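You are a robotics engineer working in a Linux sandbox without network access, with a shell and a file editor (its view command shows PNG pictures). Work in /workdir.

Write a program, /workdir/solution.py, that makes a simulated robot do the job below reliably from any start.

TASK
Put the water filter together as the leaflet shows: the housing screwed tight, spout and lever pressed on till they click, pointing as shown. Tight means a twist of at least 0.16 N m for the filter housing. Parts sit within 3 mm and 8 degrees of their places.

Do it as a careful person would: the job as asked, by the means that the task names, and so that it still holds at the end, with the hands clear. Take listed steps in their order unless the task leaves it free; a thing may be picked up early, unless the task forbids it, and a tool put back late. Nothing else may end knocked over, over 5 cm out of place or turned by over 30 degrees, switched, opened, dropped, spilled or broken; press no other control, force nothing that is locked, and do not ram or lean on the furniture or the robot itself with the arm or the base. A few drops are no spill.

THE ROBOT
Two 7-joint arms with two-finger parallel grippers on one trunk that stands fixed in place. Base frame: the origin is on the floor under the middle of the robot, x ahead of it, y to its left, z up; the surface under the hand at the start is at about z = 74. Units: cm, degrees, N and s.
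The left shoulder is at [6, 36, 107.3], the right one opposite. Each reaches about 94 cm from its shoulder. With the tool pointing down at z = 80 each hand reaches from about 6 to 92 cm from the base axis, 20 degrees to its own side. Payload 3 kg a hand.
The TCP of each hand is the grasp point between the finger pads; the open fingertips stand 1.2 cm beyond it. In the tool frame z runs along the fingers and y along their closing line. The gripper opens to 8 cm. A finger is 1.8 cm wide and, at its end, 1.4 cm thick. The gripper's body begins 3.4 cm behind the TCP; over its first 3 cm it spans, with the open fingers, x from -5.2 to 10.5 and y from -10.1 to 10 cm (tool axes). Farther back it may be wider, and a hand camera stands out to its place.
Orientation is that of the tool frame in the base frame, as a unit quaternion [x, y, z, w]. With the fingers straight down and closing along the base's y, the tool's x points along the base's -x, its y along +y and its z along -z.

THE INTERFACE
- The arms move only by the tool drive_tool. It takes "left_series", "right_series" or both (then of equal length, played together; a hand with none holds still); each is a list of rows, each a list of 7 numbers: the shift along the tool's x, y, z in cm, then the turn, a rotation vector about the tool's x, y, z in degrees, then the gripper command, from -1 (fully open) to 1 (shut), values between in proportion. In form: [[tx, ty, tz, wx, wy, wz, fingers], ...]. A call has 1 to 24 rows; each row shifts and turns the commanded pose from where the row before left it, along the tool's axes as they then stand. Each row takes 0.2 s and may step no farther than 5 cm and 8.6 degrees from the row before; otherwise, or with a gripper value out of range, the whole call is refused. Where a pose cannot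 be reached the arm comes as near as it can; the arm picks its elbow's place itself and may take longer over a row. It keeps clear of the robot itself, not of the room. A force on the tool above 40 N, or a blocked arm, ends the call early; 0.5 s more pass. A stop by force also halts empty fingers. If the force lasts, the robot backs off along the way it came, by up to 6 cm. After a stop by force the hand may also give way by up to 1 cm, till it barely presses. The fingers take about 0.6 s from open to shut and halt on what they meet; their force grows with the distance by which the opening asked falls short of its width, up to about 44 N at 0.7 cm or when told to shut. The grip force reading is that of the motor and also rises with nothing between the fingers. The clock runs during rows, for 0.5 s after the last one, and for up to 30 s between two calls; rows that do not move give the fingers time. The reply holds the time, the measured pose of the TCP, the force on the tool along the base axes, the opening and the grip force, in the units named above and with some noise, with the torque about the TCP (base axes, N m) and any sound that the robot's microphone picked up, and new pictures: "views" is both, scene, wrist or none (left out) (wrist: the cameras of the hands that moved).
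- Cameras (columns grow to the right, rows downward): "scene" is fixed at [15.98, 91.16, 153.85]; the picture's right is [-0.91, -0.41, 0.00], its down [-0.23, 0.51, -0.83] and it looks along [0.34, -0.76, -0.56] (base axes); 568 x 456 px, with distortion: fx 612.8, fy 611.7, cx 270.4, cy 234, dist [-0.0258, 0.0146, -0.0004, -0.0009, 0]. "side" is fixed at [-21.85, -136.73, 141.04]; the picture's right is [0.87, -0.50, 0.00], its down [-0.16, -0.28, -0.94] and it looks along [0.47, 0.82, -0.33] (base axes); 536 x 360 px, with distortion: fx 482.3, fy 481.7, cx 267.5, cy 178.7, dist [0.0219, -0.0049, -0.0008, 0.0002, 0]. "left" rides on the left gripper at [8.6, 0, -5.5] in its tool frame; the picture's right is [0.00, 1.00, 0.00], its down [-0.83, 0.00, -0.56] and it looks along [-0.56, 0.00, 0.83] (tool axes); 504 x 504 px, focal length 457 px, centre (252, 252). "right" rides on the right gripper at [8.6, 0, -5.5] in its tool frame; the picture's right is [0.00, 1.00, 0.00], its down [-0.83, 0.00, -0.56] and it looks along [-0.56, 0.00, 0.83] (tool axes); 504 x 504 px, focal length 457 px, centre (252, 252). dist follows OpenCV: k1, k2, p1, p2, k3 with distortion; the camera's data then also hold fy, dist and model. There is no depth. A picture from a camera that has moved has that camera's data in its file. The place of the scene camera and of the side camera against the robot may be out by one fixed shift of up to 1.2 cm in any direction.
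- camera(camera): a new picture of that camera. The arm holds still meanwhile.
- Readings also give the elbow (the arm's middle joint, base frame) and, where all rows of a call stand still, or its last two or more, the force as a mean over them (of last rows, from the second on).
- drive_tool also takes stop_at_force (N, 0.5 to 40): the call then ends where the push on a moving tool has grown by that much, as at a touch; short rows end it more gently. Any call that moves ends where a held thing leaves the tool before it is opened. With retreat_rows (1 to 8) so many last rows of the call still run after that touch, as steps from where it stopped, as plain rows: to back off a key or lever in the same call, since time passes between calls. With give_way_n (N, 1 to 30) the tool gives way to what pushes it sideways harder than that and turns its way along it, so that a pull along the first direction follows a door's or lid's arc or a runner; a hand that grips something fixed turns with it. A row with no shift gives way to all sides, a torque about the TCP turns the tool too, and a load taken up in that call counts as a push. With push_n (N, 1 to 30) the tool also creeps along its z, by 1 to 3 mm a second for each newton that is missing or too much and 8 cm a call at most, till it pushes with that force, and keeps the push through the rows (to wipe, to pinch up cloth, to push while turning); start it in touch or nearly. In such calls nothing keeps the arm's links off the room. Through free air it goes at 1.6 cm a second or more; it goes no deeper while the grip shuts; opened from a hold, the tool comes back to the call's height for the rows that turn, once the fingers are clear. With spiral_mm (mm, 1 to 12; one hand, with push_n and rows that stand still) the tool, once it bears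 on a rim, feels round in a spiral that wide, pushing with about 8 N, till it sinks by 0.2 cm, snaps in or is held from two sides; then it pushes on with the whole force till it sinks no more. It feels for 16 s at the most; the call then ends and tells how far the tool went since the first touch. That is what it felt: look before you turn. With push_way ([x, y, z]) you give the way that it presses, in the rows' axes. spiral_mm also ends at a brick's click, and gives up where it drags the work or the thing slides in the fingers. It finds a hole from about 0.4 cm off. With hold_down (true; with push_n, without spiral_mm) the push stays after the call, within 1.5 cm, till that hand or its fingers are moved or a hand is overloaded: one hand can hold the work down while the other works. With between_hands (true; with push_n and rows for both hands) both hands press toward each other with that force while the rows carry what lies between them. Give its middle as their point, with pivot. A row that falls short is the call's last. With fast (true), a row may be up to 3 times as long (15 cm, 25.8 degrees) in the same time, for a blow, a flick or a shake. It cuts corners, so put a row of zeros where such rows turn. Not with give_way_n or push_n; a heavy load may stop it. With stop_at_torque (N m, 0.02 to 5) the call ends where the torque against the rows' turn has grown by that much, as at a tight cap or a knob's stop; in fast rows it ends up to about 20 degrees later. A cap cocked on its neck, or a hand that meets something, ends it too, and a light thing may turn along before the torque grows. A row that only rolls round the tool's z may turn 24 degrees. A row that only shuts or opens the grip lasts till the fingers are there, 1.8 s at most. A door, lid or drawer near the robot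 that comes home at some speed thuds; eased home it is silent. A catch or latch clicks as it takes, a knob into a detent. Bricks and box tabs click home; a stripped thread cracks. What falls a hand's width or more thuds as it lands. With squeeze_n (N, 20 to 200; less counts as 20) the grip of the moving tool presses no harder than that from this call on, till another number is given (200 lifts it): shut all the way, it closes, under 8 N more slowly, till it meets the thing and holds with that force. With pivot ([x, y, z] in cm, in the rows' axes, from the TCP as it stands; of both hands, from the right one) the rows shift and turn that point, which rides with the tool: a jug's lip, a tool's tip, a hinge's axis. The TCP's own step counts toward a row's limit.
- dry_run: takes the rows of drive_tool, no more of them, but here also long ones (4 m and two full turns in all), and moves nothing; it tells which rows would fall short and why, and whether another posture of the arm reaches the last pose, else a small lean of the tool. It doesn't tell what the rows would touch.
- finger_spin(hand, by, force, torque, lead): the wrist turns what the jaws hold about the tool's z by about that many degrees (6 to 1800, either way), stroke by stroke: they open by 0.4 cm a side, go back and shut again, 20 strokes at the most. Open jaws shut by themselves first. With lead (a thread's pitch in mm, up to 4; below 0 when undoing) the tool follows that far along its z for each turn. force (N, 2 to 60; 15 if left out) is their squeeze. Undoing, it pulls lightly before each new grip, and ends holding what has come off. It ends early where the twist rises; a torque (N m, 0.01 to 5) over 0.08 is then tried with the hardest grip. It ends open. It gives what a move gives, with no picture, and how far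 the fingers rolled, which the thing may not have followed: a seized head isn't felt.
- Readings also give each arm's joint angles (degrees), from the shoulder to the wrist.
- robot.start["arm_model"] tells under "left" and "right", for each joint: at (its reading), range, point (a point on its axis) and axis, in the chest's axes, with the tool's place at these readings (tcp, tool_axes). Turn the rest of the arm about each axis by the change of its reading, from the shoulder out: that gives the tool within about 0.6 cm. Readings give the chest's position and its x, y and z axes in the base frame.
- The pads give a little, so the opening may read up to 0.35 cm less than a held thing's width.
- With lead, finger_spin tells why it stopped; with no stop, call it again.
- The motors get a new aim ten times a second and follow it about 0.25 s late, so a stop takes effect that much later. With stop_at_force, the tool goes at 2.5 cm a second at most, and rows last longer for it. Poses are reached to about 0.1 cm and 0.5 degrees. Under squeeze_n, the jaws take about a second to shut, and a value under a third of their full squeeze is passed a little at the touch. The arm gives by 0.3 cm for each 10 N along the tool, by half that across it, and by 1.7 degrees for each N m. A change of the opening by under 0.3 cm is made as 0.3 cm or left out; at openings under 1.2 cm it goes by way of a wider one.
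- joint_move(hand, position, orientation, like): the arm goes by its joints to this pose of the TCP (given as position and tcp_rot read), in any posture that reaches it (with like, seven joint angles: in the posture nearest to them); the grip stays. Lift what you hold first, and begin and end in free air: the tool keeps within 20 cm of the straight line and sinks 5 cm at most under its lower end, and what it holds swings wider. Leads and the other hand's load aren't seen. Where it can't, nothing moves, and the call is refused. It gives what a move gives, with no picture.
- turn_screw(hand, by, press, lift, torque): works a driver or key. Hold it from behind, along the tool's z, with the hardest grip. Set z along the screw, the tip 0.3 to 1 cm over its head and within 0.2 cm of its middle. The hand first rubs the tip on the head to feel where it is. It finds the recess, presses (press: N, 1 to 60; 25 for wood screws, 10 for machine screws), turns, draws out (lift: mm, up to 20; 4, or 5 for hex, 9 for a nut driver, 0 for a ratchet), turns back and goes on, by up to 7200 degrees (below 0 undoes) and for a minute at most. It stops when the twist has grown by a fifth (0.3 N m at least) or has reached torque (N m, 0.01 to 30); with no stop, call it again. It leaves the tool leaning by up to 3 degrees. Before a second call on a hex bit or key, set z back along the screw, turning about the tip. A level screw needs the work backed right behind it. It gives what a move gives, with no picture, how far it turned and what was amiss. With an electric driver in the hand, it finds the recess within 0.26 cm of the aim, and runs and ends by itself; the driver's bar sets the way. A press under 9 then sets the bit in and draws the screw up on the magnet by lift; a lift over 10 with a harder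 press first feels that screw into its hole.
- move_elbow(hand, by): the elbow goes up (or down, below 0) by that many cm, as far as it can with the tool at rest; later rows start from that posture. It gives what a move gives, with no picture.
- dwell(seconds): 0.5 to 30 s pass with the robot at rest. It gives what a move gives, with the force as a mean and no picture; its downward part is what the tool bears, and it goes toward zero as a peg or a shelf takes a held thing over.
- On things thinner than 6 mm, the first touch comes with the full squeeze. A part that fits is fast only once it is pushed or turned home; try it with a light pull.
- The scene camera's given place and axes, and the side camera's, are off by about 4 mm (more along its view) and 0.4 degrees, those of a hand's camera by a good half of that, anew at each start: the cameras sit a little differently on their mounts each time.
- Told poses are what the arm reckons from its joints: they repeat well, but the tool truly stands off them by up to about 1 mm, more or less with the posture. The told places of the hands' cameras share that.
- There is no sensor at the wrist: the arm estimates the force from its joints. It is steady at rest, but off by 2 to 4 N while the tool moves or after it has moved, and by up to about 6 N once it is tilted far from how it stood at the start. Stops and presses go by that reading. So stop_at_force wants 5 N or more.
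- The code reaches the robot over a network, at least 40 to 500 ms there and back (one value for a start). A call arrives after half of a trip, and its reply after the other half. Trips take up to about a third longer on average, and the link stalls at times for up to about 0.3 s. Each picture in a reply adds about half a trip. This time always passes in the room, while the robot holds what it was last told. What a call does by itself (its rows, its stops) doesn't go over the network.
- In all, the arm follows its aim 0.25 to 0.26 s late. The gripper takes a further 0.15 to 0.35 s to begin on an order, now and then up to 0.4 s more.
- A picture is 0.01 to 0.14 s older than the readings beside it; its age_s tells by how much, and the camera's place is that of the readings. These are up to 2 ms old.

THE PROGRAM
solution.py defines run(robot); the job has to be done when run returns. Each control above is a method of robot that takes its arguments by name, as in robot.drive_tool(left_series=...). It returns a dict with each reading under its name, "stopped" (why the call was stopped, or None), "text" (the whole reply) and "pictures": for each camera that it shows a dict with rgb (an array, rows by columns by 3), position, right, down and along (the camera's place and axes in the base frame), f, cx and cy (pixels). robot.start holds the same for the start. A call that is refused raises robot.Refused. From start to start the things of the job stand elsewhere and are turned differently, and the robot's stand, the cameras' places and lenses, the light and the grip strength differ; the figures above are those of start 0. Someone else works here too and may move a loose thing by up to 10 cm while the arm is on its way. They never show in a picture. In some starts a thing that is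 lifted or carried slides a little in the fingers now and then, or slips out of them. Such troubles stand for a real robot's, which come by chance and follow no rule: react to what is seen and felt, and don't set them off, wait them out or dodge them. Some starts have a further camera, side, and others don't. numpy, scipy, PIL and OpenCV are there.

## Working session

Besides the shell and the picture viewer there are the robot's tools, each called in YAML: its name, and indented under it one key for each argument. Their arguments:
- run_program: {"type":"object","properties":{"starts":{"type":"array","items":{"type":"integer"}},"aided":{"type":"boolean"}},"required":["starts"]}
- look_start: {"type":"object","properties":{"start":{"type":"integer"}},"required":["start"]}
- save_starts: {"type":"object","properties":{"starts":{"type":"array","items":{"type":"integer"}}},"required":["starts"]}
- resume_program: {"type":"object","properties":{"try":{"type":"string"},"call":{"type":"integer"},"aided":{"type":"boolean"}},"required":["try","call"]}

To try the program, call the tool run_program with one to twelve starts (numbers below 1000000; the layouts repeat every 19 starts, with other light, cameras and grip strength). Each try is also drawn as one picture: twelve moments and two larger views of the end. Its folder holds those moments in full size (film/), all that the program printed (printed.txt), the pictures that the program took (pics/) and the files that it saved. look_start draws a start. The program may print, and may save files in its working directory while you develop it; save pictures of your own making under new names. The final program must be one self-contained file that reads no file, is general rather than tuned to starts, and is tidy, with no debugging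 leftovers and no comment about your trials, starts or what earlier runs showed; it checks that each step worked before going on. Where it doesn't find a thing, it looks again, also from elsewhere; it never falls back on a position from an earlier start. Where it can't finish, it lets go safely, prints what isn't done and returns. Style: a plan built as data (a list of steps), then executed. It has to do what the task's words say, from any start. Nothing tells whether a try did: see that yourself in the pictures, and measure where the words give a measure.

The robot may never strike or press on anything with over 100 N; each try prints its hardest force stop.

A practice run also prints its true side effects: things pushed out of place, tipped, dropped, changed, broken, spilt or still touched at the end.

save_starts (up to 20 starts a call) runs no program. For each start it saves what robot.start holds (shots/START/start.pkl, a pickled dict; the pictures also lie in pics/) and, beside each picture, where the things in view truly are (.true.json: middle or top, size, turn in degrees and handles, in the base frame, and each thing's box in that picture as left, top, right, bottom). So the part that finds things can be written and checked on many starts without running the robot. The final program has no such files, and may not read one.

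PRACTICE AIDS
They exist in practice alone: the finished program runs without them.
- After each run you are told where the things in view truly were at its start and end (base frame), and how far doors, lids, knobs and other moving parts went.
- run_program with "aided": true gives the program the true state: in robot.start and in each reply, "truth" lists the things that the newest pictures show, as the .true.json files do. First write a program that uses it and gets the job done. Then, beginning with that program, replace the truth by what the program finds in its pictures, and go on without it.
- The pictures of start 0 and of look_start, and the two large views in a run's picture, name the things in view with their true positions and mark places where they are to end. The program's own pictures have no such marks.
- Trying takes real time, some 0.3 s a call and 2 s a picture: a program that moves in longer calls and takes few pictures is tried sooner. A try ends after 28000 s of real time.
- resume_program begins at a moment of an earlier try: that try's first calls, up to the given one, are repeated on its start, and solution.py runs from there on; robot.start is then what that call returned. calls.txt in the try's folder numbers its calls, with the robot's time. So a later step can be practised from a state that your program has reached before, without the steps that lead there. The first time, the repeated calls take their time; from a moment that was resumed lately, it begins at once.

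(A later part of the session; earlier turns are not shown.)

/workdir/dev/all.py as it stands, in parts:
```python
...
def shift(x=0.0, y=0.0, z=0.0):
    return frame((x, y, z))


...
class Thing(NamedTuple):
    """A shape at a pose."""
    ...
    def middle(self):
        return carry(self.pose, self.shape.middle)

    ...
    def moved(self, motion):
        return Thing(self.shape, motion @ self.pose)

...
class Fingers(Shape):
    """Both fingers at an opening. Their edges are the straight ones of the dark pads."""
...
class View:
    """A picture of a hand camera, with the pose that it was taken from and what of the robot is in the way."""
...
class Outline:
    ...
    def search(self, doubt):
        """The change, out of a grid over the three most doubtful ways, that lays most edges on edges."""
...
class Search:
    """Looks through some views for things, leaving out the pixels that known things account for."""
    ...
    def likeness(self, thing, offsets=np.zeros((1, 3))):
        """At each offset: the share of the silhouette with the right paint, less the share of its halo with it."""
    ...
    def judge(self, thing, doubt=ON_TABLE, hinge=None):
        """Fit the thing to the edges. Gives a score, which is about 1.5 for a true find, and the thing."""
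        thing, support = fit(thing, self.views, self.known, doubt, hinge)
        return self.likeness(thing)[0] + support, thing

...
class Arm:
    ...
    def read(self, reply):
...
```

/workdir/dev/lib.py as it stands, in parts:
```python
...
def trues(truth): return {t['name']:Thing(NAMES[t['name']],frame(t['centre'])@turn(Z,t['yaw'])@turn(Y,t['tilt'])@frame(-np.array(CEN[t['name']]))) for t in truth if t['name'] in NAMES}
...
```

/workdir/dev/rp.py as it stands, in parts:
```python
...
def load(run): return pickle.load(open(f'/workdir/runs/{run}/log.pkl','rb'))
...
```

```bash
cd /workdir/dev; cat src/e_vision.py src/f_find.py; cat n.sh; cat lib.py; cat rp.py; cat s1.py
```

```text
# ---------------------------------------------------------------- pictures

PAINTS = {name: np.uint16(1 << bit) for bit, name in enumerate(
    ["any", "table", "chrome", "red", "wood", "blue", "glass", "pale", "dark"])}


def filled(like, pixels):
    """A mask as large as `like`, with the convex hull of the pixels set."""
    corners = cv2.convexHull(np.rint(np.clip(pixels, -2000, 2000) * 16).astype(np.int32))
    return cv2.fillConvexPoly(np.zeros(like.shape[:2], np.uint8), corners, 1, shift=4)


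class View:
    """A picture of a hand camera, with the pose that it was taken from and what of the robot is in the way."""

    def __init__(self, picture, pose, in_front):
        self.rgb, self.focal = picture["rgb"], picture["f"]
        self.centre = np.array([picture["cx"], picture["cy"]]) - 0.5
        self.size = np.array(self.rgb.shape[1::-1])
        self.pose, self.eye, self.in_front = pose, pose[:3, 3], in_front
        self.smooth = cv2.GaussianBlur(self.rgb.astype(np.float32), (0, 0), 0.8)

    def project(self, points):
        p = (points - self.eye) @ self.pose[:3, :3]
        return p[..., :2] / np.maximum(p[..., 2:], 0.1) * self.focal + self.centre

    def faces(self, points):
        return bool(((points - self.eye) @ self.pose[:3, 2]).max() > 1)

    def shows(self, pixels, margin=0):
        return ((pixels >= margin) & (pixels <= self.size - 1 - margin)).all(-1)

    def scale(self, point):
        """Pixels to the centimetre at a point."""
        return self.focal / max((point - self.eye) @ self.pose[:3, 2], 5.0)

    def sample(self, layer, pixels, border=cv2.BORDER_REPLICATE):
        return cv2.remap(layer, pixels.astype(np.float32), None, cv2.INTER_LINEAR, borderMode=border)

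    def silhouette(self, things):
        """Which pixels the things cover."""
        cover = np.zeros(self.rgb.shape[:2], np.uint8)
        for thing in things:
            for solid in thing.shape.solids:
                corners = carry(thing.pose, solid.hull)
                cover |= filled(cover, self.project(corners)) * self.faces(corners)
        return cover > 0

    def paints(self):
        """For each pixel the paints that it may have, as bits. Colours are taken against the wood of the table."""
        tone = np.log(self.smooth + 4)
        red, blue = tone[..., 0] - tone[..., 1], tone[..., 2] - tone[..., 1]
        wood = (red > 0) & (red < 0.3) & (blue > -0.7) & (blue < -0.12) & (red < -0.9 * blue)
        tone -= np.median(tone[wood], axis=0) if wood.mean() > 0.03 else np.log([150, 130, 100])
        red, cold, light = tone[..., 0] - tone[..., 1], tone[..., 2] - tone[..., 0], tone[..., 1]
        table = (np.abs(cold) < 0.11) & (np.abs(red) < 0.09) & (light > -0.9)
        masks = {"table": table, "chrome": ~table | (np.abs(light) > 0.4), "red": (red > 0.4) & (cold < -0.25),
                 "wood": (cold < -0.15) & (red > 0.08) & (red < 0.4), "blue": cold > 0.7,
                 "glass": (cold > 0.33) & (light > -0.9), "pale": (cold > 0.11) & (cold < 0.52) & (light > -0.7),
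                 "dark": (light < -0.55) & (cold > 0.05) & (cold < 0.7)}
        return sum(mask * PAINTS[name] for name, mask in masks.items())

    def edge_strength(self, pixels, across, reach):
        """How strong an edge runs across each given way, at half pixels from -reach to reach. From 0 to 1."""
        steps = np.arange(-reach - 1, reach + 1.1, 0.5)[:, None]
        sideways = across[:, None, ::-1] * (1, -1)
        line = pixels[:, None] + steps * across[:, None]
        colours = np.mean([self.sample(self.smooth, line + k * sideways) for k in (-1.5, 0.0, 1.5)], axis=0)
        change = np.linalg.norm(colours[:, 4:] - colours[:, :-4], axis=2) / (colours[:, 2:-2].mean(2) + 40)
        return change ** 2 / (change ** 2 + 0.07 ** 2) * 0.8 + 0.2 * change / (change + 0.5)


# ---------------------------------------------------------------- fitting a shape to the edges in pictures

class Outline:
    """The visible edges of a thing in some views, and how they would move with it about the frame `hinge`."""

    def __init__(self, thing, views, others, hinge, reach):
        self.reach = reach
        rates, strengths = [np.zeros((0, 6))], [np.zeros((0, 4 * reach + 1))]
        for view in views:
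            points, ways = thing.shape.edges(carry(inverse(thing.pose), view.eye))
            points, ways = carry(thing.pose, points), ways @ thing.pose[:3, :3].T
            seen = view.shows(view.project(points), 3)
            for blocker in others + view.in_front:
                seen[seen] = ~blocker.hides(points[seen], view.eye)
            if not seen.any():
                continue
            points, ways = points[seen], ways[seen]
            pixels = view.project(points)
            across = unit(view.project(points + 0.01 * ways) - pixels)[:, ::-1] * (1, -1)
            axes = hinge[:3, :3].T
            flows = list(axes) + [np.radians(np.cross(axis, points - hinge[:3, 3])) for axis in axes]
            rates.append(np.column_stack([((view.project(points + 0.01 * flow) - pixels) * across).sum(1) / 0.01
                                          for flow in flows]))
            strengths.append(view.edge_strength(pixels, across, reach))
        self.rates, strength = np.vstack(rates), np.vstack(strengths)
        self.count = len(self.rates)
        before, here, after = strength[:, :-2], strength[:, 1:-1], strength[:, 2:]
        self.peaks = np.where((here > before) & (here >= after), here, 0.0)
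        self.places = (np.arange(1 - 2 * reach, 2 * reach)
                       + np.clip((before - after) / np.minimum(2 * (before + after - 2 * here), -1e-9), -1, 1)) / 2

    def search(self, doubt):
        """The change, out of a grid over the three most doubtful ways, that lays most edges on edges."""
        sway = doubt * np.sqrt(np.mean(self.rates ** 2, axis=0))
        ways = [k for k in np.argsort(-sway)[:3] if sway[k] > 0.7]
        counts = [int(np.clip(2 * sway[k], 2, 9)) for k in ways]
        changes = np.zeros((int(np.prod([2 * n + 1 for n in counts])), 6))
        changes[:, ways] = list(itertools.product(*[np.linspace(-2.5, 2.5, 2 * n + 1) for n in counts]))
        blur = max([1.0] + [1.5 * sway[k] / n for k, n in zip(ways, counts)])
        bell = np.exp(-0.5 * (np.arange(-int(5 * blur), int(5 * blur) + 1) / (2 * blur)) ** 2)
        worth = np.max([w * np.roll(self.peaks, k - len(bell) // 2, 1) for k, w in enumerate(bell)], axis=0)
        some = np.arange(0, self.count, self.count // 400 + 1)
        bins = np.rint(2 * (changes * doubt) @ self.rates[some].T).astype(int) + 2 * self.reach - 1
        score = worth[some, np.clip(bins, 0, worth.shape[1] - 1)].mean(1) - 0.004 * (changes ** 2).sum(1)
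        return changes[score.argmax()] * doubt

    def nearest(self, change, slack):
        """For each point after the change: the pixels to its likeliest edge, and how much that counts."""
        misses = self.places - (self.rates @ change)[:, None]
        worth = self.peaks / (1 + (misses / slack) ** 2)
        pick = np.arange(self.count), worth.argmax(1)
        return misses[pick], worth[pick] / (1 + (misses[pick] / slack) ** 2)

    def settle(self, doubt, so_far, slack):
        """The change that weighs the edges against the pose first believed, which lies `so_far` behind."""
        change, belief = np.zeros(6), np.diag(doubt ** -2.0)
        for wide in (2.0, 1.5, 1.0, 1.0):
            misses, weights = self.nearest(change, wide * slack)
            weighted = self.rates.T * weights * min(1.0, 60 / self.count)
            change += np.linalg.solve(weighted @ self.rates + belief, weighted @ misses - belief @ (so_far + change))
        return change


def fit(thing, views, others, doubt, hinge=None, solid=True):
    """Lay the thing on the pictures' edges. Gives it, and the share of its visible edges that the pictures bear out.

    `doubt` is how far it may be off, along (cm) and about (degrees) the axes of `hinge`.
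    """
    hinge = frame(thing.middle) if hinge is None else hinge
    doubt, total = np.maximum(doubt, 1e-4), np.zeros(6)
    slack = 1.0 if len(views) == 1 else 1.8
    size = np.linalg.norm(thing.hull - hinge[:3, 3], axis=1).max()
    sway = max(doubt[:3].max(), np.radians(doubt[3:].max()) * size) * max(view.scale(thing.middle) for view in views)
    now = thing
    for search in (1.0, 0.25, 0.0, 0.0):
        outline = Outline(now, views, others + [now] * solid, hinge, int(min(3 * search * sway, 90)) + 6)
        if outline.count < 12:
            return thing, 0.0
        total += outline.search(search * doubt) if search else outline.settle(doubt, total, slack)
        now = thing.moved(hinge @ frame(total[:3]) @ turn(total[3:], 1) @ inverse(hinge))
    return now, float(outline.nearest(np.zeros(6), 2 * slack)[1].mean())


# ---------------------------------------------------------------- finding things

CELL = 0.5
GROUND = np.stack(np.meshgrid(spread(15, 110, CELL), spread(-75, 75, CELL), [TABLE], indexing="ij"), -1)[:, :, 0]
ON_TABLE = np.array([0.4, 0.4, 0.02, 0.1, 0.1, 4.0])


def blurred(layer, width):
    return cv2.GaussianBlur(layer.astype(np.float32), (0, 0), width / CELL)


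class Search:
    """Looks through some views for things, leaving out the pixels that known things account for."""

    def __init__(self, views, known):
        self.views, self.known = views, []
        self.codes = [np.where(view.silhouette(view.in_front), 0, view.paints | PAINTS["any"]) for view in views]
        self.account_for(*known)

    def account_for(self, *things):
        self.known += things
        for view, codes in zip(self.views, self.codes):
            codes[view.silhouette(things)] = 0

    def from_above(self, paint, height):
        """For each cell, at a height over the table: in how many views it has the paint, and how many show it."""
        counts = 0
        for view, codes in zip(self.views, self.codes):
            layers = np.dstack([codes & PAINTS[paint] > 0, codes > 0]).astype(np.float32)
            counts = counts + view.sample(layers, view.project(GROUND + height * Z), cv2.BORDER_CONSTANT)
        return counts[..., 0], counts[..., 1]

    def likeness(self, thing, offsets=np.zeros((1, 3))):
        """At each offset: the share of the silhouette with the right paint, less the share of its halo with it."""
        breadth = np.prod(np.sort(np.ptp(thing.shape.hull, axis=0))[:2])
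        grain, tally = np.clip(breadth / 80, 0.2, 0.5), np.zeros((4, len(offsets)))
        halo = int(round(0.7 / grain))
        for view, codes in zip(self.views, self.codes):
            corners, step = view.project(thing.hull), grain * view.scale(thing.middle)
            if not view.shows(corners, -10).any() or np.ptp(corners) > 1500:
                continue
            low = corners.min(0) - (halo + 1) * step
            wanted = np.zeros(np.ceil(np.ptp(corners, axis=0)[::-1] / step).astype(int) + 2 * halo + 3, np.uint16)
            holes = np.zeros_like(wanted)
            for solid in thing.shape.solids:
                wanted |= filled(holes, (view.project(carry(thing.pose, solid.hull)) - low) / step) * PAINTS[solid.paint]
                if solid.bore and solid.paint == "pale":
                    holes |= filled(holes, (view.project(carry(thing.pose, solid.mouth)) - low) / step)
            around = (cv2.dilate(wanted, np.ones((2 * halo + 1,) * 2)) > 0) & (wanted == 0)
            shifts = view.project(thing.middle + offsets) - view.project(thing.middle)
            for row, cells in ((0, (wanted > 0) & (holes == 0)), (2, around)):
                pixels = low + np.argwhere(cells)[:, ::-1] * step + shifts[:, None]
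                seen = cv2.remap(codes, pixels.astype(np.float32), None, cv2.INTER_NEAREST)
                paint = np.bitwise_or.reduce(wanted, axis=None) if row else wanted[cells]
                tally[row:row + 2] += np.count_nonzero([seen & paint, seen], axis=2) * grain ** 2
        return tally[0] / np.maximum(tally[1], 0.3 * breadth) - 0.7 * tally[2] / (tally[3] + 0.3)

    def spots(self, kind, rest, area):
        """The few places in the area with a patch of the kind's paint and size."""
        hull = carry(rest, kind.shape.hull)
        width = np.sqrt(np.prod(np.ptp(hull[:, :2], axis=0))) / 2
        painted, shown = self.from_above(kind.paint, hull[:, 2].max() * 0.55)
        share = [blurred(painted, w) / (blurred(shown, w) + 0.1) for w in (0.7 * width, 1.7 * width)]
        patch = share[0] - share[1]
        peaks = np.argwhere((patch == cv2.dilate(patch, np.ones((7, 7)))) & (patch > 0.08) & (shown > 0.9) & area)
        return [GROUND[i, j] for i, j in peaks[np.argsort(-patch[tuple(peaks.T)])][:8]]

    def scan(self, shape, spot, rest, yaws):
        """For each yaw, the best likeness near the spot and the thing that has it."""
        reach = 1.0 + np.ptp(carry(rest, shape.hull)[:, :2], axis=0).max() / 5
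        offsets = np.array(list(itertools.product(*[np.linspace(-reach, reach, 11)] * 2, [0])))
        for yaw in yaws:
            thing = Thing(shape, frame(spot) @ turn(Z, yaw) @ rest)
            scores = self.likeness(thing, offsets)
            yield scores.max(), thing.moved(frame(offsets[scores.argmax()]))

    def judge(self, thing, doubt=ON_TABLE, hinge=None):
        """Fit the thing to the edges. Gives a score, which is about 1.5 for a true find, and the thing."""
        thing, support = fit(thing, self.views, self.known, doubt, hinge)
        return self.likeness(thing)[0] + support, thing

    def judge_turn(self, thing):
        """Judge a thing whose place is known well after small turns about the vertical, and take the best."""
        hinge = frame(thing.pose[:3, 3])
        turned = [thing.moved(hinge @ turn(Z, yaw) @ inverse(hinge)) for yaw in (-8, -4, 0, 4, 8)]
        return max([self.judge(guess, np.array([0.05, 0.05, 0.02, 0.2, 0.2, 1.5])) for guess in turned], key=first)

    def find(self, kind, area):
        """The score and the place of the likeliest thing of this kind in the area."""
        judged = [(0.0, None)]
        for number, rest in enumerate(resting(kind.shape, *kind.tips)):
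            yaws = [0] if kind.round and abs(rest[2, 2]) > 0.99 else range(0, 360, 15)
            guesses = [guess for spot in self.spots(kind, rest, area) for guess in self.scan(kind.shape, spot, rest, yaws)]
            for likeness, guess in sorted(guesses, key=first)[::-1][:4]:
                if likeness > max(0.3, max(judged, key=first)[0] - 1.0):
                    score, thing = self.judge(guess)
                    judged.append((score - 0.08 * (number > 0), thing))
        return max(judged, key=first)

    def table_top(self):
        """The cells within the edges of the table."""
        wood, shown = self.from_above("table", 0)
        sure = cv2.morphologyEx((wood > 0.75 * shown + 0.1).astype(np.uint8), cv2.MORPH_OPEN, np.ones((5, 5)))
        _, labels, stats, _ = cv2.connectedComponentsWithStats(sure)
        wood = np.isin(labels, 1 + np.flatnonzero(stats[1:, cv2.CC_STAT_AREA] * CELL ** 2 > 200))
        return np.outer(wood.any(1), wood.any(0))

    def clutter(self, top):
        """Points of what else may stand on the table: where no view sees through to the wood."""
        points = []
        for height in (1.5, 3.5, 5.0):
            wood, shown = self.from_above("table", height)
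            taken = cv2.morphologyEx(((wood < 0.3) & (shown > 0.7) & top).astype(np.uint8), cv2.MORPH_OPEN, np.ones((4, 4)))
            points.append(GROUND[::3, ::3][taken[::3, ::3] > 0] + height * Z)
        return np.vstack(points)

    def leaflets(self, top):
        """The leaflets: paper that rises behind a long straight foot on the table top."""
        (table, shown), (paper, _) = self.from_above("table", 0), self.from_above("pale", 0)
        table, paper = [(layer / (shown + 1e-3)).astype(np.float32) for layer in (table, paper)]
        foot = np.roll(table * top, 2, 0) * np.roll(paper, -2, 0) * np.roll(paper, -6, 0)
        foot -= 0.5 * np.roll(table, -2, 0) + 0.5 * np.roll(table, -6, 0)
        yaws, steps, lengths = range(-14, 15), spread(-21, 21, CELL), []
        for yaw in yaws:
            line = np.zeros((len(steps),) * 2, np.float32)
            cells = carry(turn(Z, yaw), np.outer(steps, Y))[:, :2] / CELL + len(steps) // 2
            np.add.at(line, tuple(np.rint(cells).astype(int).T), CELL)
            lengths.append(cv2.filter2D(foot, -1, line, borderType=cv2.BORDER_CONSTANT) - 0.03 * abs(yaw))
        lengths, found = np.array(lengths), []
        while lengths.max() > 7:
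            k, i, j = np.unravel_index(lengths.argmax(), lengths.shape)
            found.append(Thing(LEAFLET, frame(GROUND[i, j]) @ turn(Z, yaws[k])))
            lengths[:, :, max(j - len(steps), 0):j + len(steps)] = 0
        return found
#!/bin/bash
# n.sh run-dir [pattern]: condensed notes
cat /workdir/runs/$1/notes.txt | sed 's/drive_tool//; s/stopped in row//; s/stop_at_//; s/(right hand)//; s/(left hand)//; s/the torque grew by.*| heard/TQ |/; s/the force on the tool changed.*| heard/FO |/; s/heard None//; s/true yaw/Y/; s/| None//g; s/, .push_way.: [^]]*]//' | grep -E "${2:-.}" | cut -c1-${3:-230}
import sys,glob,pickle,time,os
from PIL import Image
SRC=sorted(glob.glob('/workdir/dev/src/*.py'))
exec(compile(''.join(open(f).read() for f in SRC),'/workdir/dev/all.py','exec'))
open('/workdir/dev/all.py','w').write(''.join(open(f).read() for f in SRC))
np.set_printoptions(precision=3,suppress=True,linewidth=190)
def told(pic): return frame(pic['position'],Rotation.from_matrix(np.array([pic['right'],pic['down'],pic['along']]).T).as_matrix())
def tcp(st,h): return frame(st[h+'_position'],Rotation.from_quat(st[h+'_tcp_rot']).as_matrix())
def tile(ims,cols,out='/workdir/dev/m1.png'):
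    h=max(i.shape[0] for i in ims);w=max(i.shape[1] for i in ims);M=np.zeros((h*((len(ims)+cols-1)//cols),w*cols,3),np.uint8)
    for k,i in enumerate(ims): M[(k//cols)*h:(k//cols)*h+i.shape[0],(k%cols)*w:(k%cols)*w+i.shape[1]]=i
    Image.fromarray(M).save(out)
def overlay(view,things,others=(),size=500,crop=True,solid=True,gamma=.8):
    P=[];C=[]
    for j,t in enumerate(things):
        p=carry(t.pose,t.shape.edges(carry(inverse(t.pose),view.eye))[0]);s=view.shows(view.project(p),0)
        for b in list(others)+view.in_front+list(things)*solid: s[s]=~b.hides(p[s],view.eye)
        P.append(view.project(p[s]));C+=[[(0,255,0),(255,0,255),(255,255,0),(0,255,255)][j%4]]*s.sum()
    P=np.vstack(P);lo=np.zeros(2);n=504
    if crop and len(P):
        n=int(min(504,np.ptp(P,axis=0).max()+24));lo=np.clip(np.round((P.min(0)+P.max(0)-n)/2),0,504-n)
    x,y=lo.astype(int);k=size/n
    im=cv2.resize((255*(view.rgb[y:y+n,x:x+n]/255.)**gamma).astype(np.uint8),(size,size),interpolation=cv2.INTER_CUBIC if k>1 else cv2.INTER_AREA)
    for q,c in zip(P,C): cv2.circle(im,tuple(np.round(((q-lo+.5)*k-.5)*16).astype(int)),13,c,-1,cv2.LINE_AA,4)
    return np.ascontiguousarray(im[::-1,::-1])
NAMES={'rubber seal':SEAL,'carbon cartridge':CARTRIDGE,'pleated sleeve':SLEEVE,'cartridge stopper':STOPPER,'filter housing':HOUSING,'filter spout':SPOUT,'filter lever':LEVER,'water filter base':BASE,'spout stand':STAND}
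CEN={'rubber seal':(0,0,.6),'carbon cartridge':(0,0,3.65),'pleated sleeve':(0,0,4.2),'cartridge stopper':(0,0,1.3),'filter housing':(0,0,6.5),'filter spout':(2.45,0,5.87),'filter lever':(0,-1.05,.9),'water filter base':(0,.9,2.9),'spout stand':(0,0,1.35)}
def trues(truth): return {t['name']:Thing(NAMES[t['name']],frame(t['centre'])@turn(Z,t['yaw'])@turn(Y,t['tilt'])@frame(-np.array(CEN[t['name']]))) for t in truth if t['name'] in NAMES}
def loadviews(*files):
    L=sum([pickle.load(open(f if '/' in f else f'/workdir/runs/{f}/log.pkl','rb')) for f in files],[]);best={'left':(0,CAMERA),'right':(0,CAMERA)};out=[]
    for n,h,st,pic in L:
        if best[h][0]<.88:
            f,s=fit(Thing(Fingers(st[h+'_width']),np.eye(4)),[View(pic,CAMERA,[])],[],np.array([.17,.17,.3,.03,.03,.15]),CAMERA,solid=False)
            if s>max(.75,best[h][0]): best[h]=(s,inverse(f.pose)@CAMERA)
    for n,h,st,pic in L:
        tool=told(pic)@inverse(CAMERA);v=View(pic,tool@best[h][1],[Thing(Fingers(st[h+'_width']),tool)]);v.name,v.h,v.st,v.tool=n,h,st,tool;v.T=trues(st.get('truth') or []);out.append(v)
    return out
import json
def layout(s):
    T={}
    for k in(s%19,s%19+19):
        for f in glob.glob(f'/workdir/shots/{k}/pics/*.true.json'):
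            j=json.load(open(f));j=j['things'] if isinstance(j,dict) else j
            T.update({x.shape:x for x in trues([t for t in j if 'centre' in t]).values()})
    return T
PAL={'table':(200,180,130),'pale':(255,255,255),'glass':(120,220,220),'blue':(0,0,255),'red':(255,0,0),'wood':(150,80,0),'dark':(70,0,90)}
def paintpic(v,op=None):
    im=np.zeros((504,504,3),np.uint8)
    for k,c in PAL.items(): im[v.paints&PAINTS[k]>0]=c
    if op is not None: im[~op]//=3
    return im[::-1,::-1]
# replay helpers: views(run) gives View objects for all camera calls
exec(open('/workdir/dev/lib.py').read())
def load(run): return pickle.load(open(f'/workdir/runs/{run}/log.pkl','rb'))
class Done(BaseException): pass
class Replay:
    class Refused(Exception): pass
    def __init__(s,L,upto=None): s.L=L;s.k=0;s.start=L[0][2];s.upto=upto or len(L)-1
    def __getattr__(s,name):
        def call(**kw):
            s.k+=1
            if s.k>s.upto or s.L[s.k][0]!=name: raise Done((s.k,name))
            if isinstance(s.L[s.k][2],str): raise s.Refused(s.L[s.k][2])
            return s.L[s.k][2]
        return call
def views(run):
    L=load(run);R=Replay(L);A={h:Arm(R,h) for h in('left','right')};out={}
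    for k,(n,kw,o) in enumerate(L):
        if isinstance(o,dict) and 'left_position' in o: last=o
        if n=='camera':
            a=A[kw['camera']];a.load=None;a.read(last);a.load=None if float(last[a.side+'_gripper_force'])<3 else 1;R.k=k-1;v=a.look();v.T={t.shape:t for t in trues([t for t in o.get('truth') or [] if 'centre' in t]).values()};v.tool=a.aim;v.o=last;v.h=a.side;v.w=a.width;out[k]=v
    return out
# dumps the close views before each take, and after each seating, with the true state
exec(open('/workdir/dev/rp.py').read())
import re
out=[]
for d in sorted(glob.glob('/workdir/runs/02[67]_*')):
    r=os.path.basename(d)
    if not os.path.exists(d+'/log.pkl'): continue
    V=views(r);L=load(r);T={};TT={}
    for k,(n,kw,o) in enumerate(L):
        if isinstance(o,dict):
            T.update({t['name']:t for t in o.get('truth') or [] if 'centre' in t});TT[k]=dict(T)
    part=None
    for line in open(d+'/notes.txt'):
        m=re.match(r' *(\d+) +\S+ (TAKE (\w+)|CHECK_SEAT)',line)
        if not m: continue
        k=int(m[1]);part=m[3] or part
        k=min(j for j in V if j>k) if m[3] else k
        v=V[k];out.append(dict(run=r,k=k,what='take' if m[3] else 'seat',part=part,rgb=v.rgb,f=v.focal,c=v.centre,pose=v.pose,aim=v.tool,w=v.w,truth=TT[k]))
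pickle.dump(out,open('close.pkl','wb'));print(len(out))
```

```bash
cd /workdir/dev; cat ed.py; cat > s2.py <<'E'
exec(open('/workdir/dev/lib.py').read())
D=pickle.load(open('close.pkl','rb'));rng=np.random.default_rng(0)
N={'seal':'rubber seal','cartridge':'carbon cartridge','sleeve':'pleated sleeve','stopper':'cartridge stopper','housing':'filter housing','spout':'filter spout','lever':'filter lever'}
import collections
R=collections.defaultdict(list)
t0=time.time()
for d in D:
    if d['what']!='take': continue
    v=View(dict(rgb=d['rgb'],f=d['f'],cx=d['c'][0]+.5,cy=d['c'][1]+.5),d['pose'],[Thing(Fingers(d['w']),d['aim'])])
    T=trues(d['truth'].values());n=N[d['part']]
    if n not in T: continue
    th=T[n];others=[t for k,t in T.items() if k!=n and abs(d['truth'][k]['tilt'])<8]
    if abs(d['truth'][n]['tilt'])>20: 
        # lying: the true record gives only yaw and tilt, try both senses
        pass
    S=Search([v],others);dd=np.array([0.3,0.3,0.02,0.2,0.2,3.0])
    if np.linalg.norm(th.middle[:2]-d['aim'][:2,3])>8: continue
    s,t=S.judge(th,dd);l=S.likeness(t)[0]
    row=[s,l]
    for r in (1.5,3,6):
        a=rng.uniform(0,6.28);s2,t2=S.judge(th.moved(shift(r*np.cos(a),r*np.sin(a))),dd);row+=[s2,np.linalg.norm(t2.middle-t.middle)]
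    R[d['part']].append(row+[d['truth'][n]['tilt']])
for p,r in R.items():
    r=np.array(r);print(p,len(r));print(' true',np.sort(r[:,0]).round(2));print(' like',r[np.argsort(r[:,0]),1].round(2))
    w=np.r_[r[:,2:4],r[:,4:6],r[:,6:8]];w=w[w[:,1]>.4];w=w[np.argsort(-w[:,0])][:6];print(' wrong',[tuple(x.round(2).tolist()) for x in w])
print(time.time()-t0)
E
timeout 550 python s2.py
```

```text
def sub(f,a,b):
    f='/workdir/dev/src/'+f;s=open(f).read();assert s.count(a)==1,(f,a,s.count(a));open(f,'w').write(s.replace(a,b))
def cut(f,a,b,new):
    f='/workdir/dev/src/'+f;s=open(f).read();i=s.index(a);j=s.index(b,i) if b else len(s);open(f,'w').write(s[:i]+new+s[j:])
seal 14
 true [1.41 1.42 1.43 1.43 1.43 1.44 1.45 1.48 1.5  1.51 1.51 1.52 1.55 1.56]
 like [0.78 0.83 0.8  0.82 0.83 0.82 0.79 0.83 0.87 0.85 0.82 0.83 0.85 0.82]
 wrong [(0.82, 0.68), (0.8, 0.67), (0.55, 1.21), (0.53, 0.97), (0.51, 1.16), (0.5, 1.18)]
cartridge 11
 true [1.49 1.49 1.56 1.58 1.58 1.58 1.6  1.61 1.61 1.68 1.7 ]
 like [0.9  0.91 0.93 0.92 0.85 0.92 0.92 0.93 0.93 0.93 0.92]
 wrong [(0.88, 0.91), (0.83, 1.17), (0.82, 1.23), (0.81, 1.13), (0.7, 1.51), (0.59, 1.03)]
sleeve 11
 true [1.23 1.39 1.5  1.52 1.54 1.54 1.54 1.55 1.55 1.56 1.59]
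 like [0.66 0.86 0.86 0.92 0.92 0.91 0.91 0.93 0.89 0.91 0.9 ]
 wrong [(0.9, 0.82), (0.86, 0.81), (0.86, 0.82), (0.84, 0.83), (0.79, 0.83), (0.77, 0.89)]
stopper 11
 true [1.46 1.48 1.48 1.49 1.5  1.5  1.5  1.51 1.51 1.51 1.52]
 like [0.88 0.89 0.9  0.89 0.89 0.88 0.87 0.9  0.89 0.9  0.84]
 wrong [(0.85, 0.7), (0.79, 0.71), (0.54, 1.48), (0.53, 1.52), (0.53, 1.5), (0.51, 1.55)]
housing 24
 true [0.29 0.4  0.54 1.06 1.08 1.1  1.1  1.1  1.11 1.12 1.12 1.12 1.12 1.13 1.13 1.13 1.14 1.15 1.15 1.15 1.17 1.17 1.2  1.22]
 like [0.22 0.28 0.37 0.79 0.83 0.63 0.66 0.64 0.66 0.66 0.74 0.66 0.82 0.65 0.64 0.68 0.67 0.82 0.79 0.71 0.82 0.67 0.81 0.79]
 wrong [(1.04, 0.49), (0.95, 0.58), (0.9, 0.74), (0.88, 0.47), (0.87, 0.68), (0.85, 1.57)]
spout 9
 true [0.93 0.95 1.16 1.17 1.18 1.22 1.28 1.31 1.31]
 like [0.4  0.43 0.7  0.53 0.67 0.64 0.75 0.73 0.73]
 wrong [(1.23, 0.9), (1.04, 1.26), (0.96, 1.21), (0.71, 1.17), (0.69, 6.11), (0.68, 1.0)]
lever 8
 true [1.3  1.33 1.34 1.34 1.35 1.36 1.36 1.37]
 like [0.77 0.76 0.73 0.77 0.77 0.75 0.77 0.75]
 wrong [(0.85, 0.69), (0.58, 0.6), (0.58, 0.66), (0.48, 0.98), (0.42, 1.2), (0.39, 1.56)]
18.208577871322632
```

```bash
cd /workdir/dev; for s in 70 72 74 75 67; do echo == $s; ./n.sh 027_start$s . 210 | awk '/TAKE spout/{p=1} p' | grep -vE 'note base|note stand' | cut -c1-215 | tail -n 32 | grep -E 'TAKE|\*|CLICK|note (spout|lever)|SLID'; done
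```

```text
== 70
172  307.1 TAKE spout right tilt 0 worth 2.1
184  323.9   note lever [45.32 14.83 74.9 ] h44.1 l0.0 ERR [ 0.02 -0.07 -0.  ] Y 43.0 tilt 0 sup 0.79 score 1.56
184  323.9   note spout [35.25 -9.19 81.1 ] h-112.0 l3.0 ERR [0.05 0.01 0.  ] Y -112.0 tilt 3 sup 0.69 score 1.36
184  323.9 TAKE spout right tilt 0 worth 2.3
191  338.9   note spout [35.14 -9.2  81.1 ] h-112.4 l3.0 ERR [-0.06  0.   -0.  ] Y -112.0 tilt 3 sup 0.50 score 0.79
201  355.5 CLICK
202  359.6    *  {'force': 26} |  18 : FO | snap z 85.92 F [-3.6, -0.5, 1.5] T [0.23, -0.01, -0.08] w 0.89 j7 -33.7 base [55.8, 1.0] 87.0 spout [7.7 1.7 9. ] y-1 t0
202  359.6   note spout [55.31  8.78 83.1 ] h86.9 l0.2 ERR [ 0.01 -0.02 -2.  ] Y 86.0 tilt 0 sup 0.47 score 0.95
205  363.0   note spout [55.31  8.68 82.9 ] h85.7 l0.1 ERR [ 0.01 -0.02 -0.1 ] Y 86.0 tilt 0 sup 0.47 score 0.92
205  363.0 TAKE lever left tilt 20 worth 3.9
214  378.1   note lever [45.28 14.95 74.9 ] h43.3 l0.0 ERR [-0.02  0.05 -0.  ] Y 43.0 tilt 0 sup 0.52 score 1.16
223  389.8 CLICK
224  394.4    *  {'force': 26} |  20 : FO | snap z 78.77 F [-1.1, 2.6, 0.3] T [-0.17, -0.05, 0.29] w 2.39 j7 38.3 base [55.8, 1.0] 87.0 lever [ 4.4 -3.7  4. ] y0 t0
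224  394.4   note lever [60.57  5.27 78.04] h86.5 l0.1 ERR [-0.03 -0.03 -1.56] Y 87.0 tilt 0 sup 0.29 score 0.59
227  397.1   note lever [60.62  5.27 77.95] h86.7 l0.1 ERR [ 0.02  0.07 -0.05] Y 87.0 tilt 0 sup 0.46 score 1.15
== 72
184  356.9 TAKE spout left tilt 0 worth 4.8
193  373.9   note spout [ 48.97 -11.97  81.1 ] h-99.0 l3.0 ERR [0.07 0.03 0.  ] Y -98.0 tilt 3 sup 0.44 score 0.89
202  389.5 CLICK
203  393.3    *  {'force': 26} |  15 : FO | snap z 85.91 F [-0.8, 2.7, 2.5] T [-0.02, -0.04, -0.1] w 0.88 j7 -135.6 base [63.6, -1.5] 178.0 spout [7.7 1.9 9. ] y1 t0
203  393.3   note spout [56.02 -2.12 83.07] h177.9 l0.4 ERR [ 0.12  0.08 -1.93] Y 179.0 tilt 1 sup 0.35 score 0.93
206  396.4   note spout [56.   -2.13 82.97] h177.8 l0.3 ERR [ 0.1   0.07 -0.03] Y 179.0 tilt 0 sup 0.45 score 0.81
206  396.4 TAKE lever left tilt 25 worth 3.7
214  411.4   note lever [56.46 27.87 74.87] h101.3 l0.1 ERR [-0.04 -0.03 -0.03] Y 101.0 tilt 0 sup 0.52 score 1.24
223  424.8 CLICK
224  430.4    *  {'force': 26}  | heard snap z 78.76 F [-8.5, 3.7, 23.4] T [-0.13, -0.11, -0.18] w 2.38 j7 -84.0 base [63.6, -1.5] 178.0 lever [ 4.5 -3.6  4. ] y0 t1
224  430.4   note lever [59.38  3.26 76.88] h178.5 l0.0 ERR [ 0.08  0.06 -2.82] Y 178.0 tilt 1 sup 0.13 score 0.04
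227  433.7   note lever [59.41  3.1  77.9 ] h177.8 l0.2 ERR [ 0.11 -0.1  -0.1 ] Y 178.0 tilt 0 sup 0.54 score 1.16
== 74
159  342.1 TAKE spout left tilt 0 worth 5.3
168  361.1   note spout [ 40.82 -29.13  81.1 ] h-80.1 l3.0 ERR [ 0.02  0.07 -0.  ] Y -81.0 tilt 3 sup 0.46 score 1.01
177  376.1    *  {'force': 6} |  6 : FO  z 87.16 F [3.1, -0.4, -0.6] T [0.18, 0.46, -0.07] w 0.88 j7 -19.3 base [58.7, -12.6] -64.0 spout [ 7.5  1.8 10.3] y-1 t1
178  394.1    *  {'push_n': 8, 'spiral_mm': 4}  |  z 86.01 F [-5.6, -5.8, 8.6] T [0.19, 0.63, 0.19] w 0.9 j7 -19.7 base [58.6, -12.7] -64.0 spout [7.4 2.2 9.3] y3 t3
178  394.1 CLICK
179  399.9   SLID spout [-0.13  0.16 -0.77] tilt 2 z 83.1 w 0.91
179  399.9    *  {'force': 26}  | heard snap z 85.12 F [-7.1, -6.3, 22.2] T [0.02, 0.47, 0.13] w 0.91 j7 -19.6 base [58.7, -12.7] -64.0 spout [7.6 2.1 9.1] y4 t2
179  399.9   note spout [ 62.81 -18.69  81.28] h-63.7 l0.9 ERR [ 0.01  0.41 -3.72] Y -65.0 tilt 0 sup 0.38 score 0.96
182  404.5   note spout [ 63.04 -19.03  82.95] h-60.5 l0.3 ERR [ 0.04  0.07 -0.05] Y -60.0 tilt 0 sup 0.46 score 0.96
182  404.5 TAKE lever left tilt 20 worth 3.3
190  421.8   note lever [40.4  11.19 74.89] h163.2 l0.0 ERR [ 0.   -0.01 -0.01] Y 164.0 tilt 0 sup 0.50 score 1.22
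200  443.6 CLICK
201  449.3    *  {'force': 26}  | heard snap z 78.72 F [-1.5, 7.7, 23.0] T [0.26, 0.46, 0.03] w 2.38 j7 -66.1 base [58.7, -12.7] -64.0 lever [ 4.5 -3.6  4. ] y-1 t0
201  449.3   note lever [ 56.61 -18.66  76.88] h-63.7 l0.0 ERR [ 0.01 -0.06 -2.72] Y -64.0 tilt 1 sup 0.25 score 0.62
204  453.4   note lever [ 56.57 -18.65  77.91] h-67.2 l0.2 ERR [-0.03  0.05 -0.09] Y -65.0 tilt 0 sup 0.52 score 1.17
== 75
186  360.8 TAKE spout left tilt 0 worth 5.0
195  378.2   note spout [ 41.01 -25.57  81.1 ] h-72.2 l3.0 ERR [-0.09  0.03 -0.  ] Y -73.0 tilt 3 sup 0.40 score 0.83
204  393.9    *  {'force': 6} |  7 : FO  z 87.11 F [0.4, 2.2, -0.5] T [-0.3, 0.07, -0.03] w 0.9 j7 41.0 base [58.5, -7.7] 8.0 spout [ 7.7  1.7 10.3] y-1 t0
205  411.8   SLID spout [-0.13  0.27 -0.2 ] tilt 2 z 83.4 w 0.87
205  411.8    *  {'push_n': 8, 'spiral_mm': 4}  |  z 86.03 F [7.1, 1.7, 6.5] T [-0.15, -0.09, 0.03] w 0.87 j7 41.7 base [58.5, -7.7] 8.0 spout [7.4 2.  9.4] y5 t2
205  411.8 CLICK
206  417.0    *  {'force': 26} |  22 : FO | snap z 85.78 F [3.2, 1.6, 1.6] T [-0.26, 0.14, 0.11] w 0.87 j7 41.4 base [58.5, -7.7] 8.0 spout [7.6 2.  9.1] y5 t0
206  417.0   note spout [65.86 -5.76 82.95] h9.0 l0.9 ERR [-0.04  0.04 -2.05] Y 7.0 tilt 0 sup 0.40 score 0.77
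209  420.0   note spout [65.83 -5.58 82.94] h12.2 l0.2 ERR [-0.07 -0.08 -0.06] Y 13.0 tilt 0 sup 0.47 score 0.83
209  420.0 TAKE lever right tilt 20 worth 3.8
218  437.8   note lever [57.    6.52 74.88] h174.7 l0.0 ERR [ 0.    0.02 -0.02] Y 175.0 tilt 0 sup 0.51 score 1.23
228  455.3 CLICK
229  460.8    *  {'force': 26} |  24 : FO | snap z 78.77 F [-1.1, 1.2, 0.2] T [0.36, -0.2, 0.37] w 2.4 j7 52.0 base [58.5, -7.7] 8.0 lever [ 4.5 -3.7  4. ] y0 t0
229  460.8   note lever [ 63.6  -11.61  78.04] h7.5 l0.4 ERR [-0.1  -0.01 -1.56] Y 8.0 tilt 0 sup 0.21 score 0.56
232  463.9   note lever [ 63.59 -11.68  77.9 ] h7.9 l0.0 ERR [-0.01 -0.08 -0.1 ] Y 8.0 tilt 0 sup 0.55 score 1.23
== 67
225  426.1   SLID lever [ 0.03  0.03 -0.26] tilt 1 z 82.3 w 2.4
237  451.3   note lever [43.05 17.81 74.6 ] h-180.0 l0.0 ERR [ 0.05  0.01 -2.7 ] Y -174.0 tilt 1 sup 0.17 score 0.62
239  454.5 TAKE lever right tilt 15 worth 4.4
247  467.1   note lever [42.95 17.72 74.61] h-174.9 l0.0 ERR [-0.05  0.02 -0.29] Y -175.0 tilt 0 sup 0.56 score 1.35
248  468.4   SLID lever [ 0.09  0.03 -0.28] tilt 0 z 77.1 w 2.4
256  480.7 CLICK
257  486.2    *  {'force': 26}  | heard snap z 78.61 F [-5.4, -0.6, 16.0] T [-0.14, -0.07, 0.14] w 2.4 j7 -8.7 base [58.5, 5.1] 124.0 lever [ 4.5 -3.7  4. ] y0 t0
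257  486.2   note lever [59.8  11.23 76.88] h123.4 l0.0 ERR [ 0.1   0.03 -3.12] Y 123.0 tilt 0 sup 0.22 score 0.55
260  490.1   note lever [59.74 11.31 77.89] h123.3 l0.2 ERR [-0.06 -0.09 -0.11] Y 124.0 tilt 0 sup 0.48 score 1.24
```

```bash
cd /workdir/dev; for d in /workdir/runs/02[567]_*; do r=$(basename $d); [ -f $d/notes.txt ] && ./n.sh $r . 330 | grep -B1 spiral_mm | grep -v '^--' | sed "s/^/${r:9} /; s/j7 [-0-9.]* //; s/base \[[^]]*\] [-0-9.]* //; s/{'push_n': 8, 'spiral_mm': 4}/SPIRAL/" | cut -c1-170; done
```

```text
61  30   49.0    *  {'force': 6} |  11 : FO  z 79.96 F [-0.9, 1.7, 1.1] T [-0.18, -0.05, 0.03] w 2.49 seal [-3.3 -0.   5.3] y1 t6
61  31   56.1    *  SPIRAL |  3 : it sank and bears again, or is held fro |  z 79.02 F [-0.4, 1.5, 1.6] T [-0.21, 0.16, 0.02] w 2.49 seal [-3.3  0.1  4.3] y1 t4
69  47   97.2   SLID seal [ 0.11 -0.06 -0.26] tilt 14 z 79.6 w 2.54
69  47   97.2    *  SPIRAL |  3 : it sank and bears again, or is held from |  z 80.09 F [0.5, 1.1, -1.2] T [-0.06, 0.08, 0.03] w 2.54 seal [-3.3 -0.1  5.6] y87 t14
69  55  108.2    *  {'force': 6} |  4 : FO  z 80.79 F [-1.4, 2.4, -0.1] T [-0.12, -0.02, 0.21] w 2.54 seal [-3.2 -0.2  6.3] y87 t6
69  56  115.3    *  SPIRAL |  3 : it sank and bears again, or is held from |  z 80.2 F [-1.5, 1.3, 0.4] T [-0.05, -0.22, 0.24] w 2.53 seal [-3.2 -0.2  5.8] y84 t21
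70  31   54.7    *  {'force': 6} |  6 : FO  z 80.73 F [-0.2, -0.1, -0.1] T [-0.02, -0.02, -0.11] w 2.47 seal [-3.2 -0.2  6.1] y2 t7
70  32   59.9    *  SPIRAL |  3 : it sank and bears again, or is held fro |  z 79.02 F [-1.0, 0.0, 1.2] T [-0.06, -0.11, 0.1] w 2.5 seal [-3.3  0.   4.4] y2 t5
70  95  151.2    *  {'force': 6} |  6 : FO  z 87.86 F [-1.0, -0.2, 1.5] T [-0.01, -0.3, -0.01] w 1.64 stopper [-3.1 -0.3 12.4] y-155 t1
70  96  162.5    *  SPIRAL |  3 : it sank and bears again, or is held fro |  z 86.94 F [-0.4, 0.0, 2.1] T [-0.04, -0.09, -0.02] w 1.64 stopper [-3.4 -0.  11.5] y-153 t1
72  55   99.2    *  {'force': 6} |  6 : FO  z 84.16 F [-0.6, 0.1, -0.8] T [0.07, 0.04, -0.08] w 3.35 cartridge [-3.4 -0.1  9.3] y125 t1
72  56  102.6    *  SPIRAL |  3 : it sank and bears again, or is held fro |  z 82.31 F [1.2, 0.9, 1.3] T [0.06, 0.09, 0.06] w 3.33 cartridge [-3.3 -0.   7.5] y125 t0
73  32   53.3    *  {'force': 6} |  7 : FO  z 80.78 F [2.0, 0.6, 0.7] T [-0.05, 0.22, -0.13] w 2.35 seal [-3.3 -0.1  6.1] y-44 t5
73  33   56.6    *  SPIRAL |  3 : it sank and bears again, or is held fro |  z 79.81 F [1.9, 0.5, 1.1] T [0.02, 0.07, 0.03] w 2.5 seal [-3.3 -0.1  5.3] y-44 t7
73  49   76.7    *  {'force': 6} |  5 : FO  z 80.9 F [0.8, -0.5, 0.5] T [0.01, 0.2, -0.09] w 2.52 seal [-3.2 -0.3  6.1] y-58 t9
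73  50   87.4    *  SPIRAL |  3 : it sank and bears again, or is held fro |  z 79.01 F [0.7, -0.3, 2.1] T [-0.16, 0.08, 0.08] w 2.48 seal [-3.2 -0.   4.4] y-59 t3
74 177  376.1    *  {'force': 6} |  6 : FO  z 87.16 F [3.1, -0.4, -0.6] T [0.18, 0.46, -0.07] w 0.88 spout [ 7.5  1.8 10.3] y-1 t1
74 178  394.1    *  SPIRAL  |  z 86.01 F [-5.6, -5.8, 8.6] T [0.19, 0.63, 0.19] w 0.9 spout [7.4 2.2 9.3] y3 t3
75  33   75.8   SLID seal [ 0.12  0.08 -0.27] tilt 1 z 78.5 w 2.52
75  33   75.8    *  SPIRAL  |  z 78.98 F [-0.8, 3.5, 11.6] T [-0.25, 0.1, -0.03] w 2.52 seal [-3.3  0.1  4.5] y-103 t1
75 205  411.8   SLID spout [-0.13  0.27 -0.2 ] tilt 2 z 83.4 w 0.87
75 205  411.8    *  SPIRAL  |  z 86.03 F [7.1, 1.7, 6.5] T [-0.15, -0.09, 0.03] w 0.87 spout [7.4 2.  9.4] y5 t2
```

```bash
cd /workdir/dev; cat > s3.py <<'E'
import re,glob,os,sys,numpy as np,collections
np.set_printoptions(precision=2,suppress=True)
R=collections.defaultdict(list)
for d in sorted(sum([glob.glob(f'/workdir/runs/{p}_*') for p in sys.argv[1:]],[])):
    if not os.path.exists(d+'/notes.txt'): continue
    L=open(d+'/notes.txt').read().split('\n');seat=False;last=None;b=None
    def flush():
        global last
        if last: R[last[0]].append(last[1:])
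        last=None
    for l in L:
        if l.endswith(' SEAT'): flush();seat=True
        if re.search('CHECK_SEAT|CLICK|TROUBLE|\*|TAKE',l): flush();seat=False
        m=re.match(r' *(\d+) +\S+ +(note|load) (\w+) \[.*?\] h(\S+) l(\S+) ERR \[(.*?)\] true yaw (\S+) tilt (\S+)',l)
        if m and seat:
            e=np.array(m[6].split(),float)
            if m[3]=='base': b=e;by=float(m[4])-float(m[7])
            elif m[2]=='load': last=(m[3],os.path.basename(d),m[1],e-b,float(m[5]),float(m[8]),(float(m[4])-float(m[7])-by+180)%360-180)
for p,r in R.items():
    print(p,len(r),'lat',np.sort([np.hypot(*x[2][:2]) for x in r]).round(2))
    for x in r:
        if np.hypot(*x[2][:2])>.14 or abs(x[2][2])>.15 or abs(x[3]-x[4])>2 or p in('spout','lever') and abs(x[5])>2.5: print('   ',*x[:5],round(x[5],1) if p in('spout','lever') else '')
E
python s3.py 026 027
```

```text
seal 14 lat [0.02 0.03 0.03 0.06 0.06 0.06 0.06 0.07 0.09 0.09 0.1  0.15 0.23 0.24]
    027_start67 31 [-0.   -0.15 -0.02] 0.3 0.0 
    027_start69 53 [-0.1   0.22  0.08] 0.3 0.0 
    027_start73 47 [-0.2  -0.11  0.  ] 0.1 10.0 
cartridge 11 lat [0.02 0.03 0.04 0.04 0.05 0.06 0.06 0.06 0.07 0.08 0.09]
    027_start72 53 [-0.03 -0.05 -0.28] 0.2 1.0 
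sleeve 11 lat [0.01 0.04 0.04 0.05 0.05 0.06 0.07 0.08 0.08 0.11 0.12]
stopper 11 lat [0.04 0.05 0.08 0.09 0.11 0.11 0.13 0.16 0.16 0.21 0.21]
    026_start63 91 [ 0.15 -0.14 -0.09] 0.3 0.0 
    027_start62 106 [-0.06 -0.15  0.1 ] 0.6 0.0 
    027_start70 93 [-0.2  -0.06  0.02] 0.7 0.0 
    027_start71 103 [-0.15 -0.06 -0.06] 0.3 1.0 
housing 10 lat [0.03 0.04 0.04 0.06 0.06 0.07 0.08 0.09 0.1  0.11]
    027_start67 144 [ 0.07 -0.08  0.19] 0.1 0.0 
spout 7 lat [0.04 0.05 0.06 0.09 0.09 0.11 0.16]
    026_start63 184 [ 0.16 -0.04  0.12] 0.2 0.0 0.8
lever 8 lat [0.01 0.05 0.07 0.07 0.1  0.13 0.14 0.15]
    026_start63 208 [-0.11 -0.07  0.05] 0.3 2.0 5.6
    027_start67 219 [ 0.08 -0.12  0.03] 0.8 3.0 -3.9
    027_start67 254 [ 0.08  0.13 -0.33] 0.2 0.0 0.5/workdir/dev/s3.py:13: SyntaxWarning: invalid escape sequence '\*'
  if re.search('CHECK_SEAT|CLICK|TROUBLE|\*|TAKE',l): flush();seat=False
```

```bash
cd /workdir/dev; cat > x2.py <<'E'
def run(robot):
    s = robot.start
    h = 'left' if s['left_gripper_force'] > s['right_gripper_force'] else 'right'
    w = s[h + '_width']
    g = 1 - 2.25 / 4 if 2.2 < w < 2.6 else 1
    z0 = s[h + '_position'][2]
    goal = 79.0 if g < 1 else 85.95
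    for f in (12, 18):
        n = int((z0 - goal) / 0.15)
        if n < 2: break
        o = robot.drive_tool(**{h + '_series': [[0, 0, .15, 0, 0, 0, g]] * n}, stop_at_force=f)
        z0 = o[h + '_position'][2]
        t = [(t['centre'], t['tilt'], t['yaw']) for t in o['truth'] if t['name'] in (('rubber seal' if g < 1 else 'filter spout'), 'water filter base')]
        print(f, z0, o[h + '_contact_force'], str(o['stopped'])[:30], t)
E
cp x2.py ../solution.py
```

```text
(no output)
```

resume_program:
  try: "027_start73"
  call: 49
  aided: true

```text
start 73: the program ran to its end; ended at 81 s after 2 calls; force stops 0; side effects: wf seal is still touched; picture: runs/029_start73/film.png
truly, at the start (base frame, cm): water filter base middle [58.6, 7.8, 76.9], turned 99.0 degrees; rubber seal middle [39.3, 17.1, 74.6], turned 63.0 degrees; carbon cartridge middle [71.6, 21.0, 77.6], turned 105.0 degrees; pleated sleeve middle [60.0, 30.4, 78.2], turned 120.0 degrees; cartridge stopper middle [39.8, -5.8, 75.3], turned -121.0 degrees; filter housing middle [67.8, -10.7, 77.6], turned 168.0 degrees; filter spout middle [54.3, -17.6, 81.1], turned -82.0 degrees; filter lever middle [45.8, 18.3, 74.9], turned 94.0 degrees; divider middle [46.5, -37.9, 77.0], turned -180.0 degrees; spout stand middle [53.6, -13.0, 75.3], turned -82.0 degrees; upper tier middle [62.5, -35.0, 75.6], turned -180.0 degrees; divider middle [46.5, -42.1, 77.0], turned -180.0 degrees; divider rack middle [46.5, -40.0, 75.1], turned -90.0 degrees; sesame brittle packet middle [53.5, 46.8, 75.3], turned -2.0 degrees; inner lid middle [62.5, -44.5, 74.9], turned -180.0 degrees
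truly, at the end (base frame, cm): water filter base middle [58.8, 6.5, 76.9], turned 103.0 degrees; rubber seal middle [60.5, 3.5, 79.7], turned 44.0 degrees; carbon cartridge middle [71.6, 21.0, 77.6], turned 105.0 degrees; pleated sleeve middle [60.0, 30.4, 78.2], turned 120.0 degrees; cartridge stopper middle [39.8, -5.8, 75.3], turned -121.0 degrees; filter housing middle [67.8, -10.7, 77.6], turned 168.0 degrees; filter spout middle [54.3, -17.6, 81.1], turned -82.0 degrees; filter lever middle [45.8, 18.3, 74.9], turned 94.0 degrees; spout stand middle [53.6, -13.0, 75.3], turned -82.0 degrees; leaflet middle [87.6, 10.0, 87.3], turned -92.0 degrees; sesame brittle packet middle [53.5, 46.8, 75.3], turned -2.0 degrees; upper tier middle [62.5, -35.0, 75.6], turned -180.0 degrees; divider middle [46.5, -37.9, 77.0], turned -180.0 degrees
12 80.38 [1.0, -0.9, 0.5] stopped in row 8 (right hand): [([58.8, 6.5, 76.9], 0, 102.0), ([60.5, 3.5, 79.7], 15, 45.0)]
18 80.15 [1.1, 0.0, -0.2] stopped in row 7 (right hand): [([58.8, 6.5, 76.9], 0, 103.0), ([60.5, 3.5, 79.7], 14, 44.0)]
```

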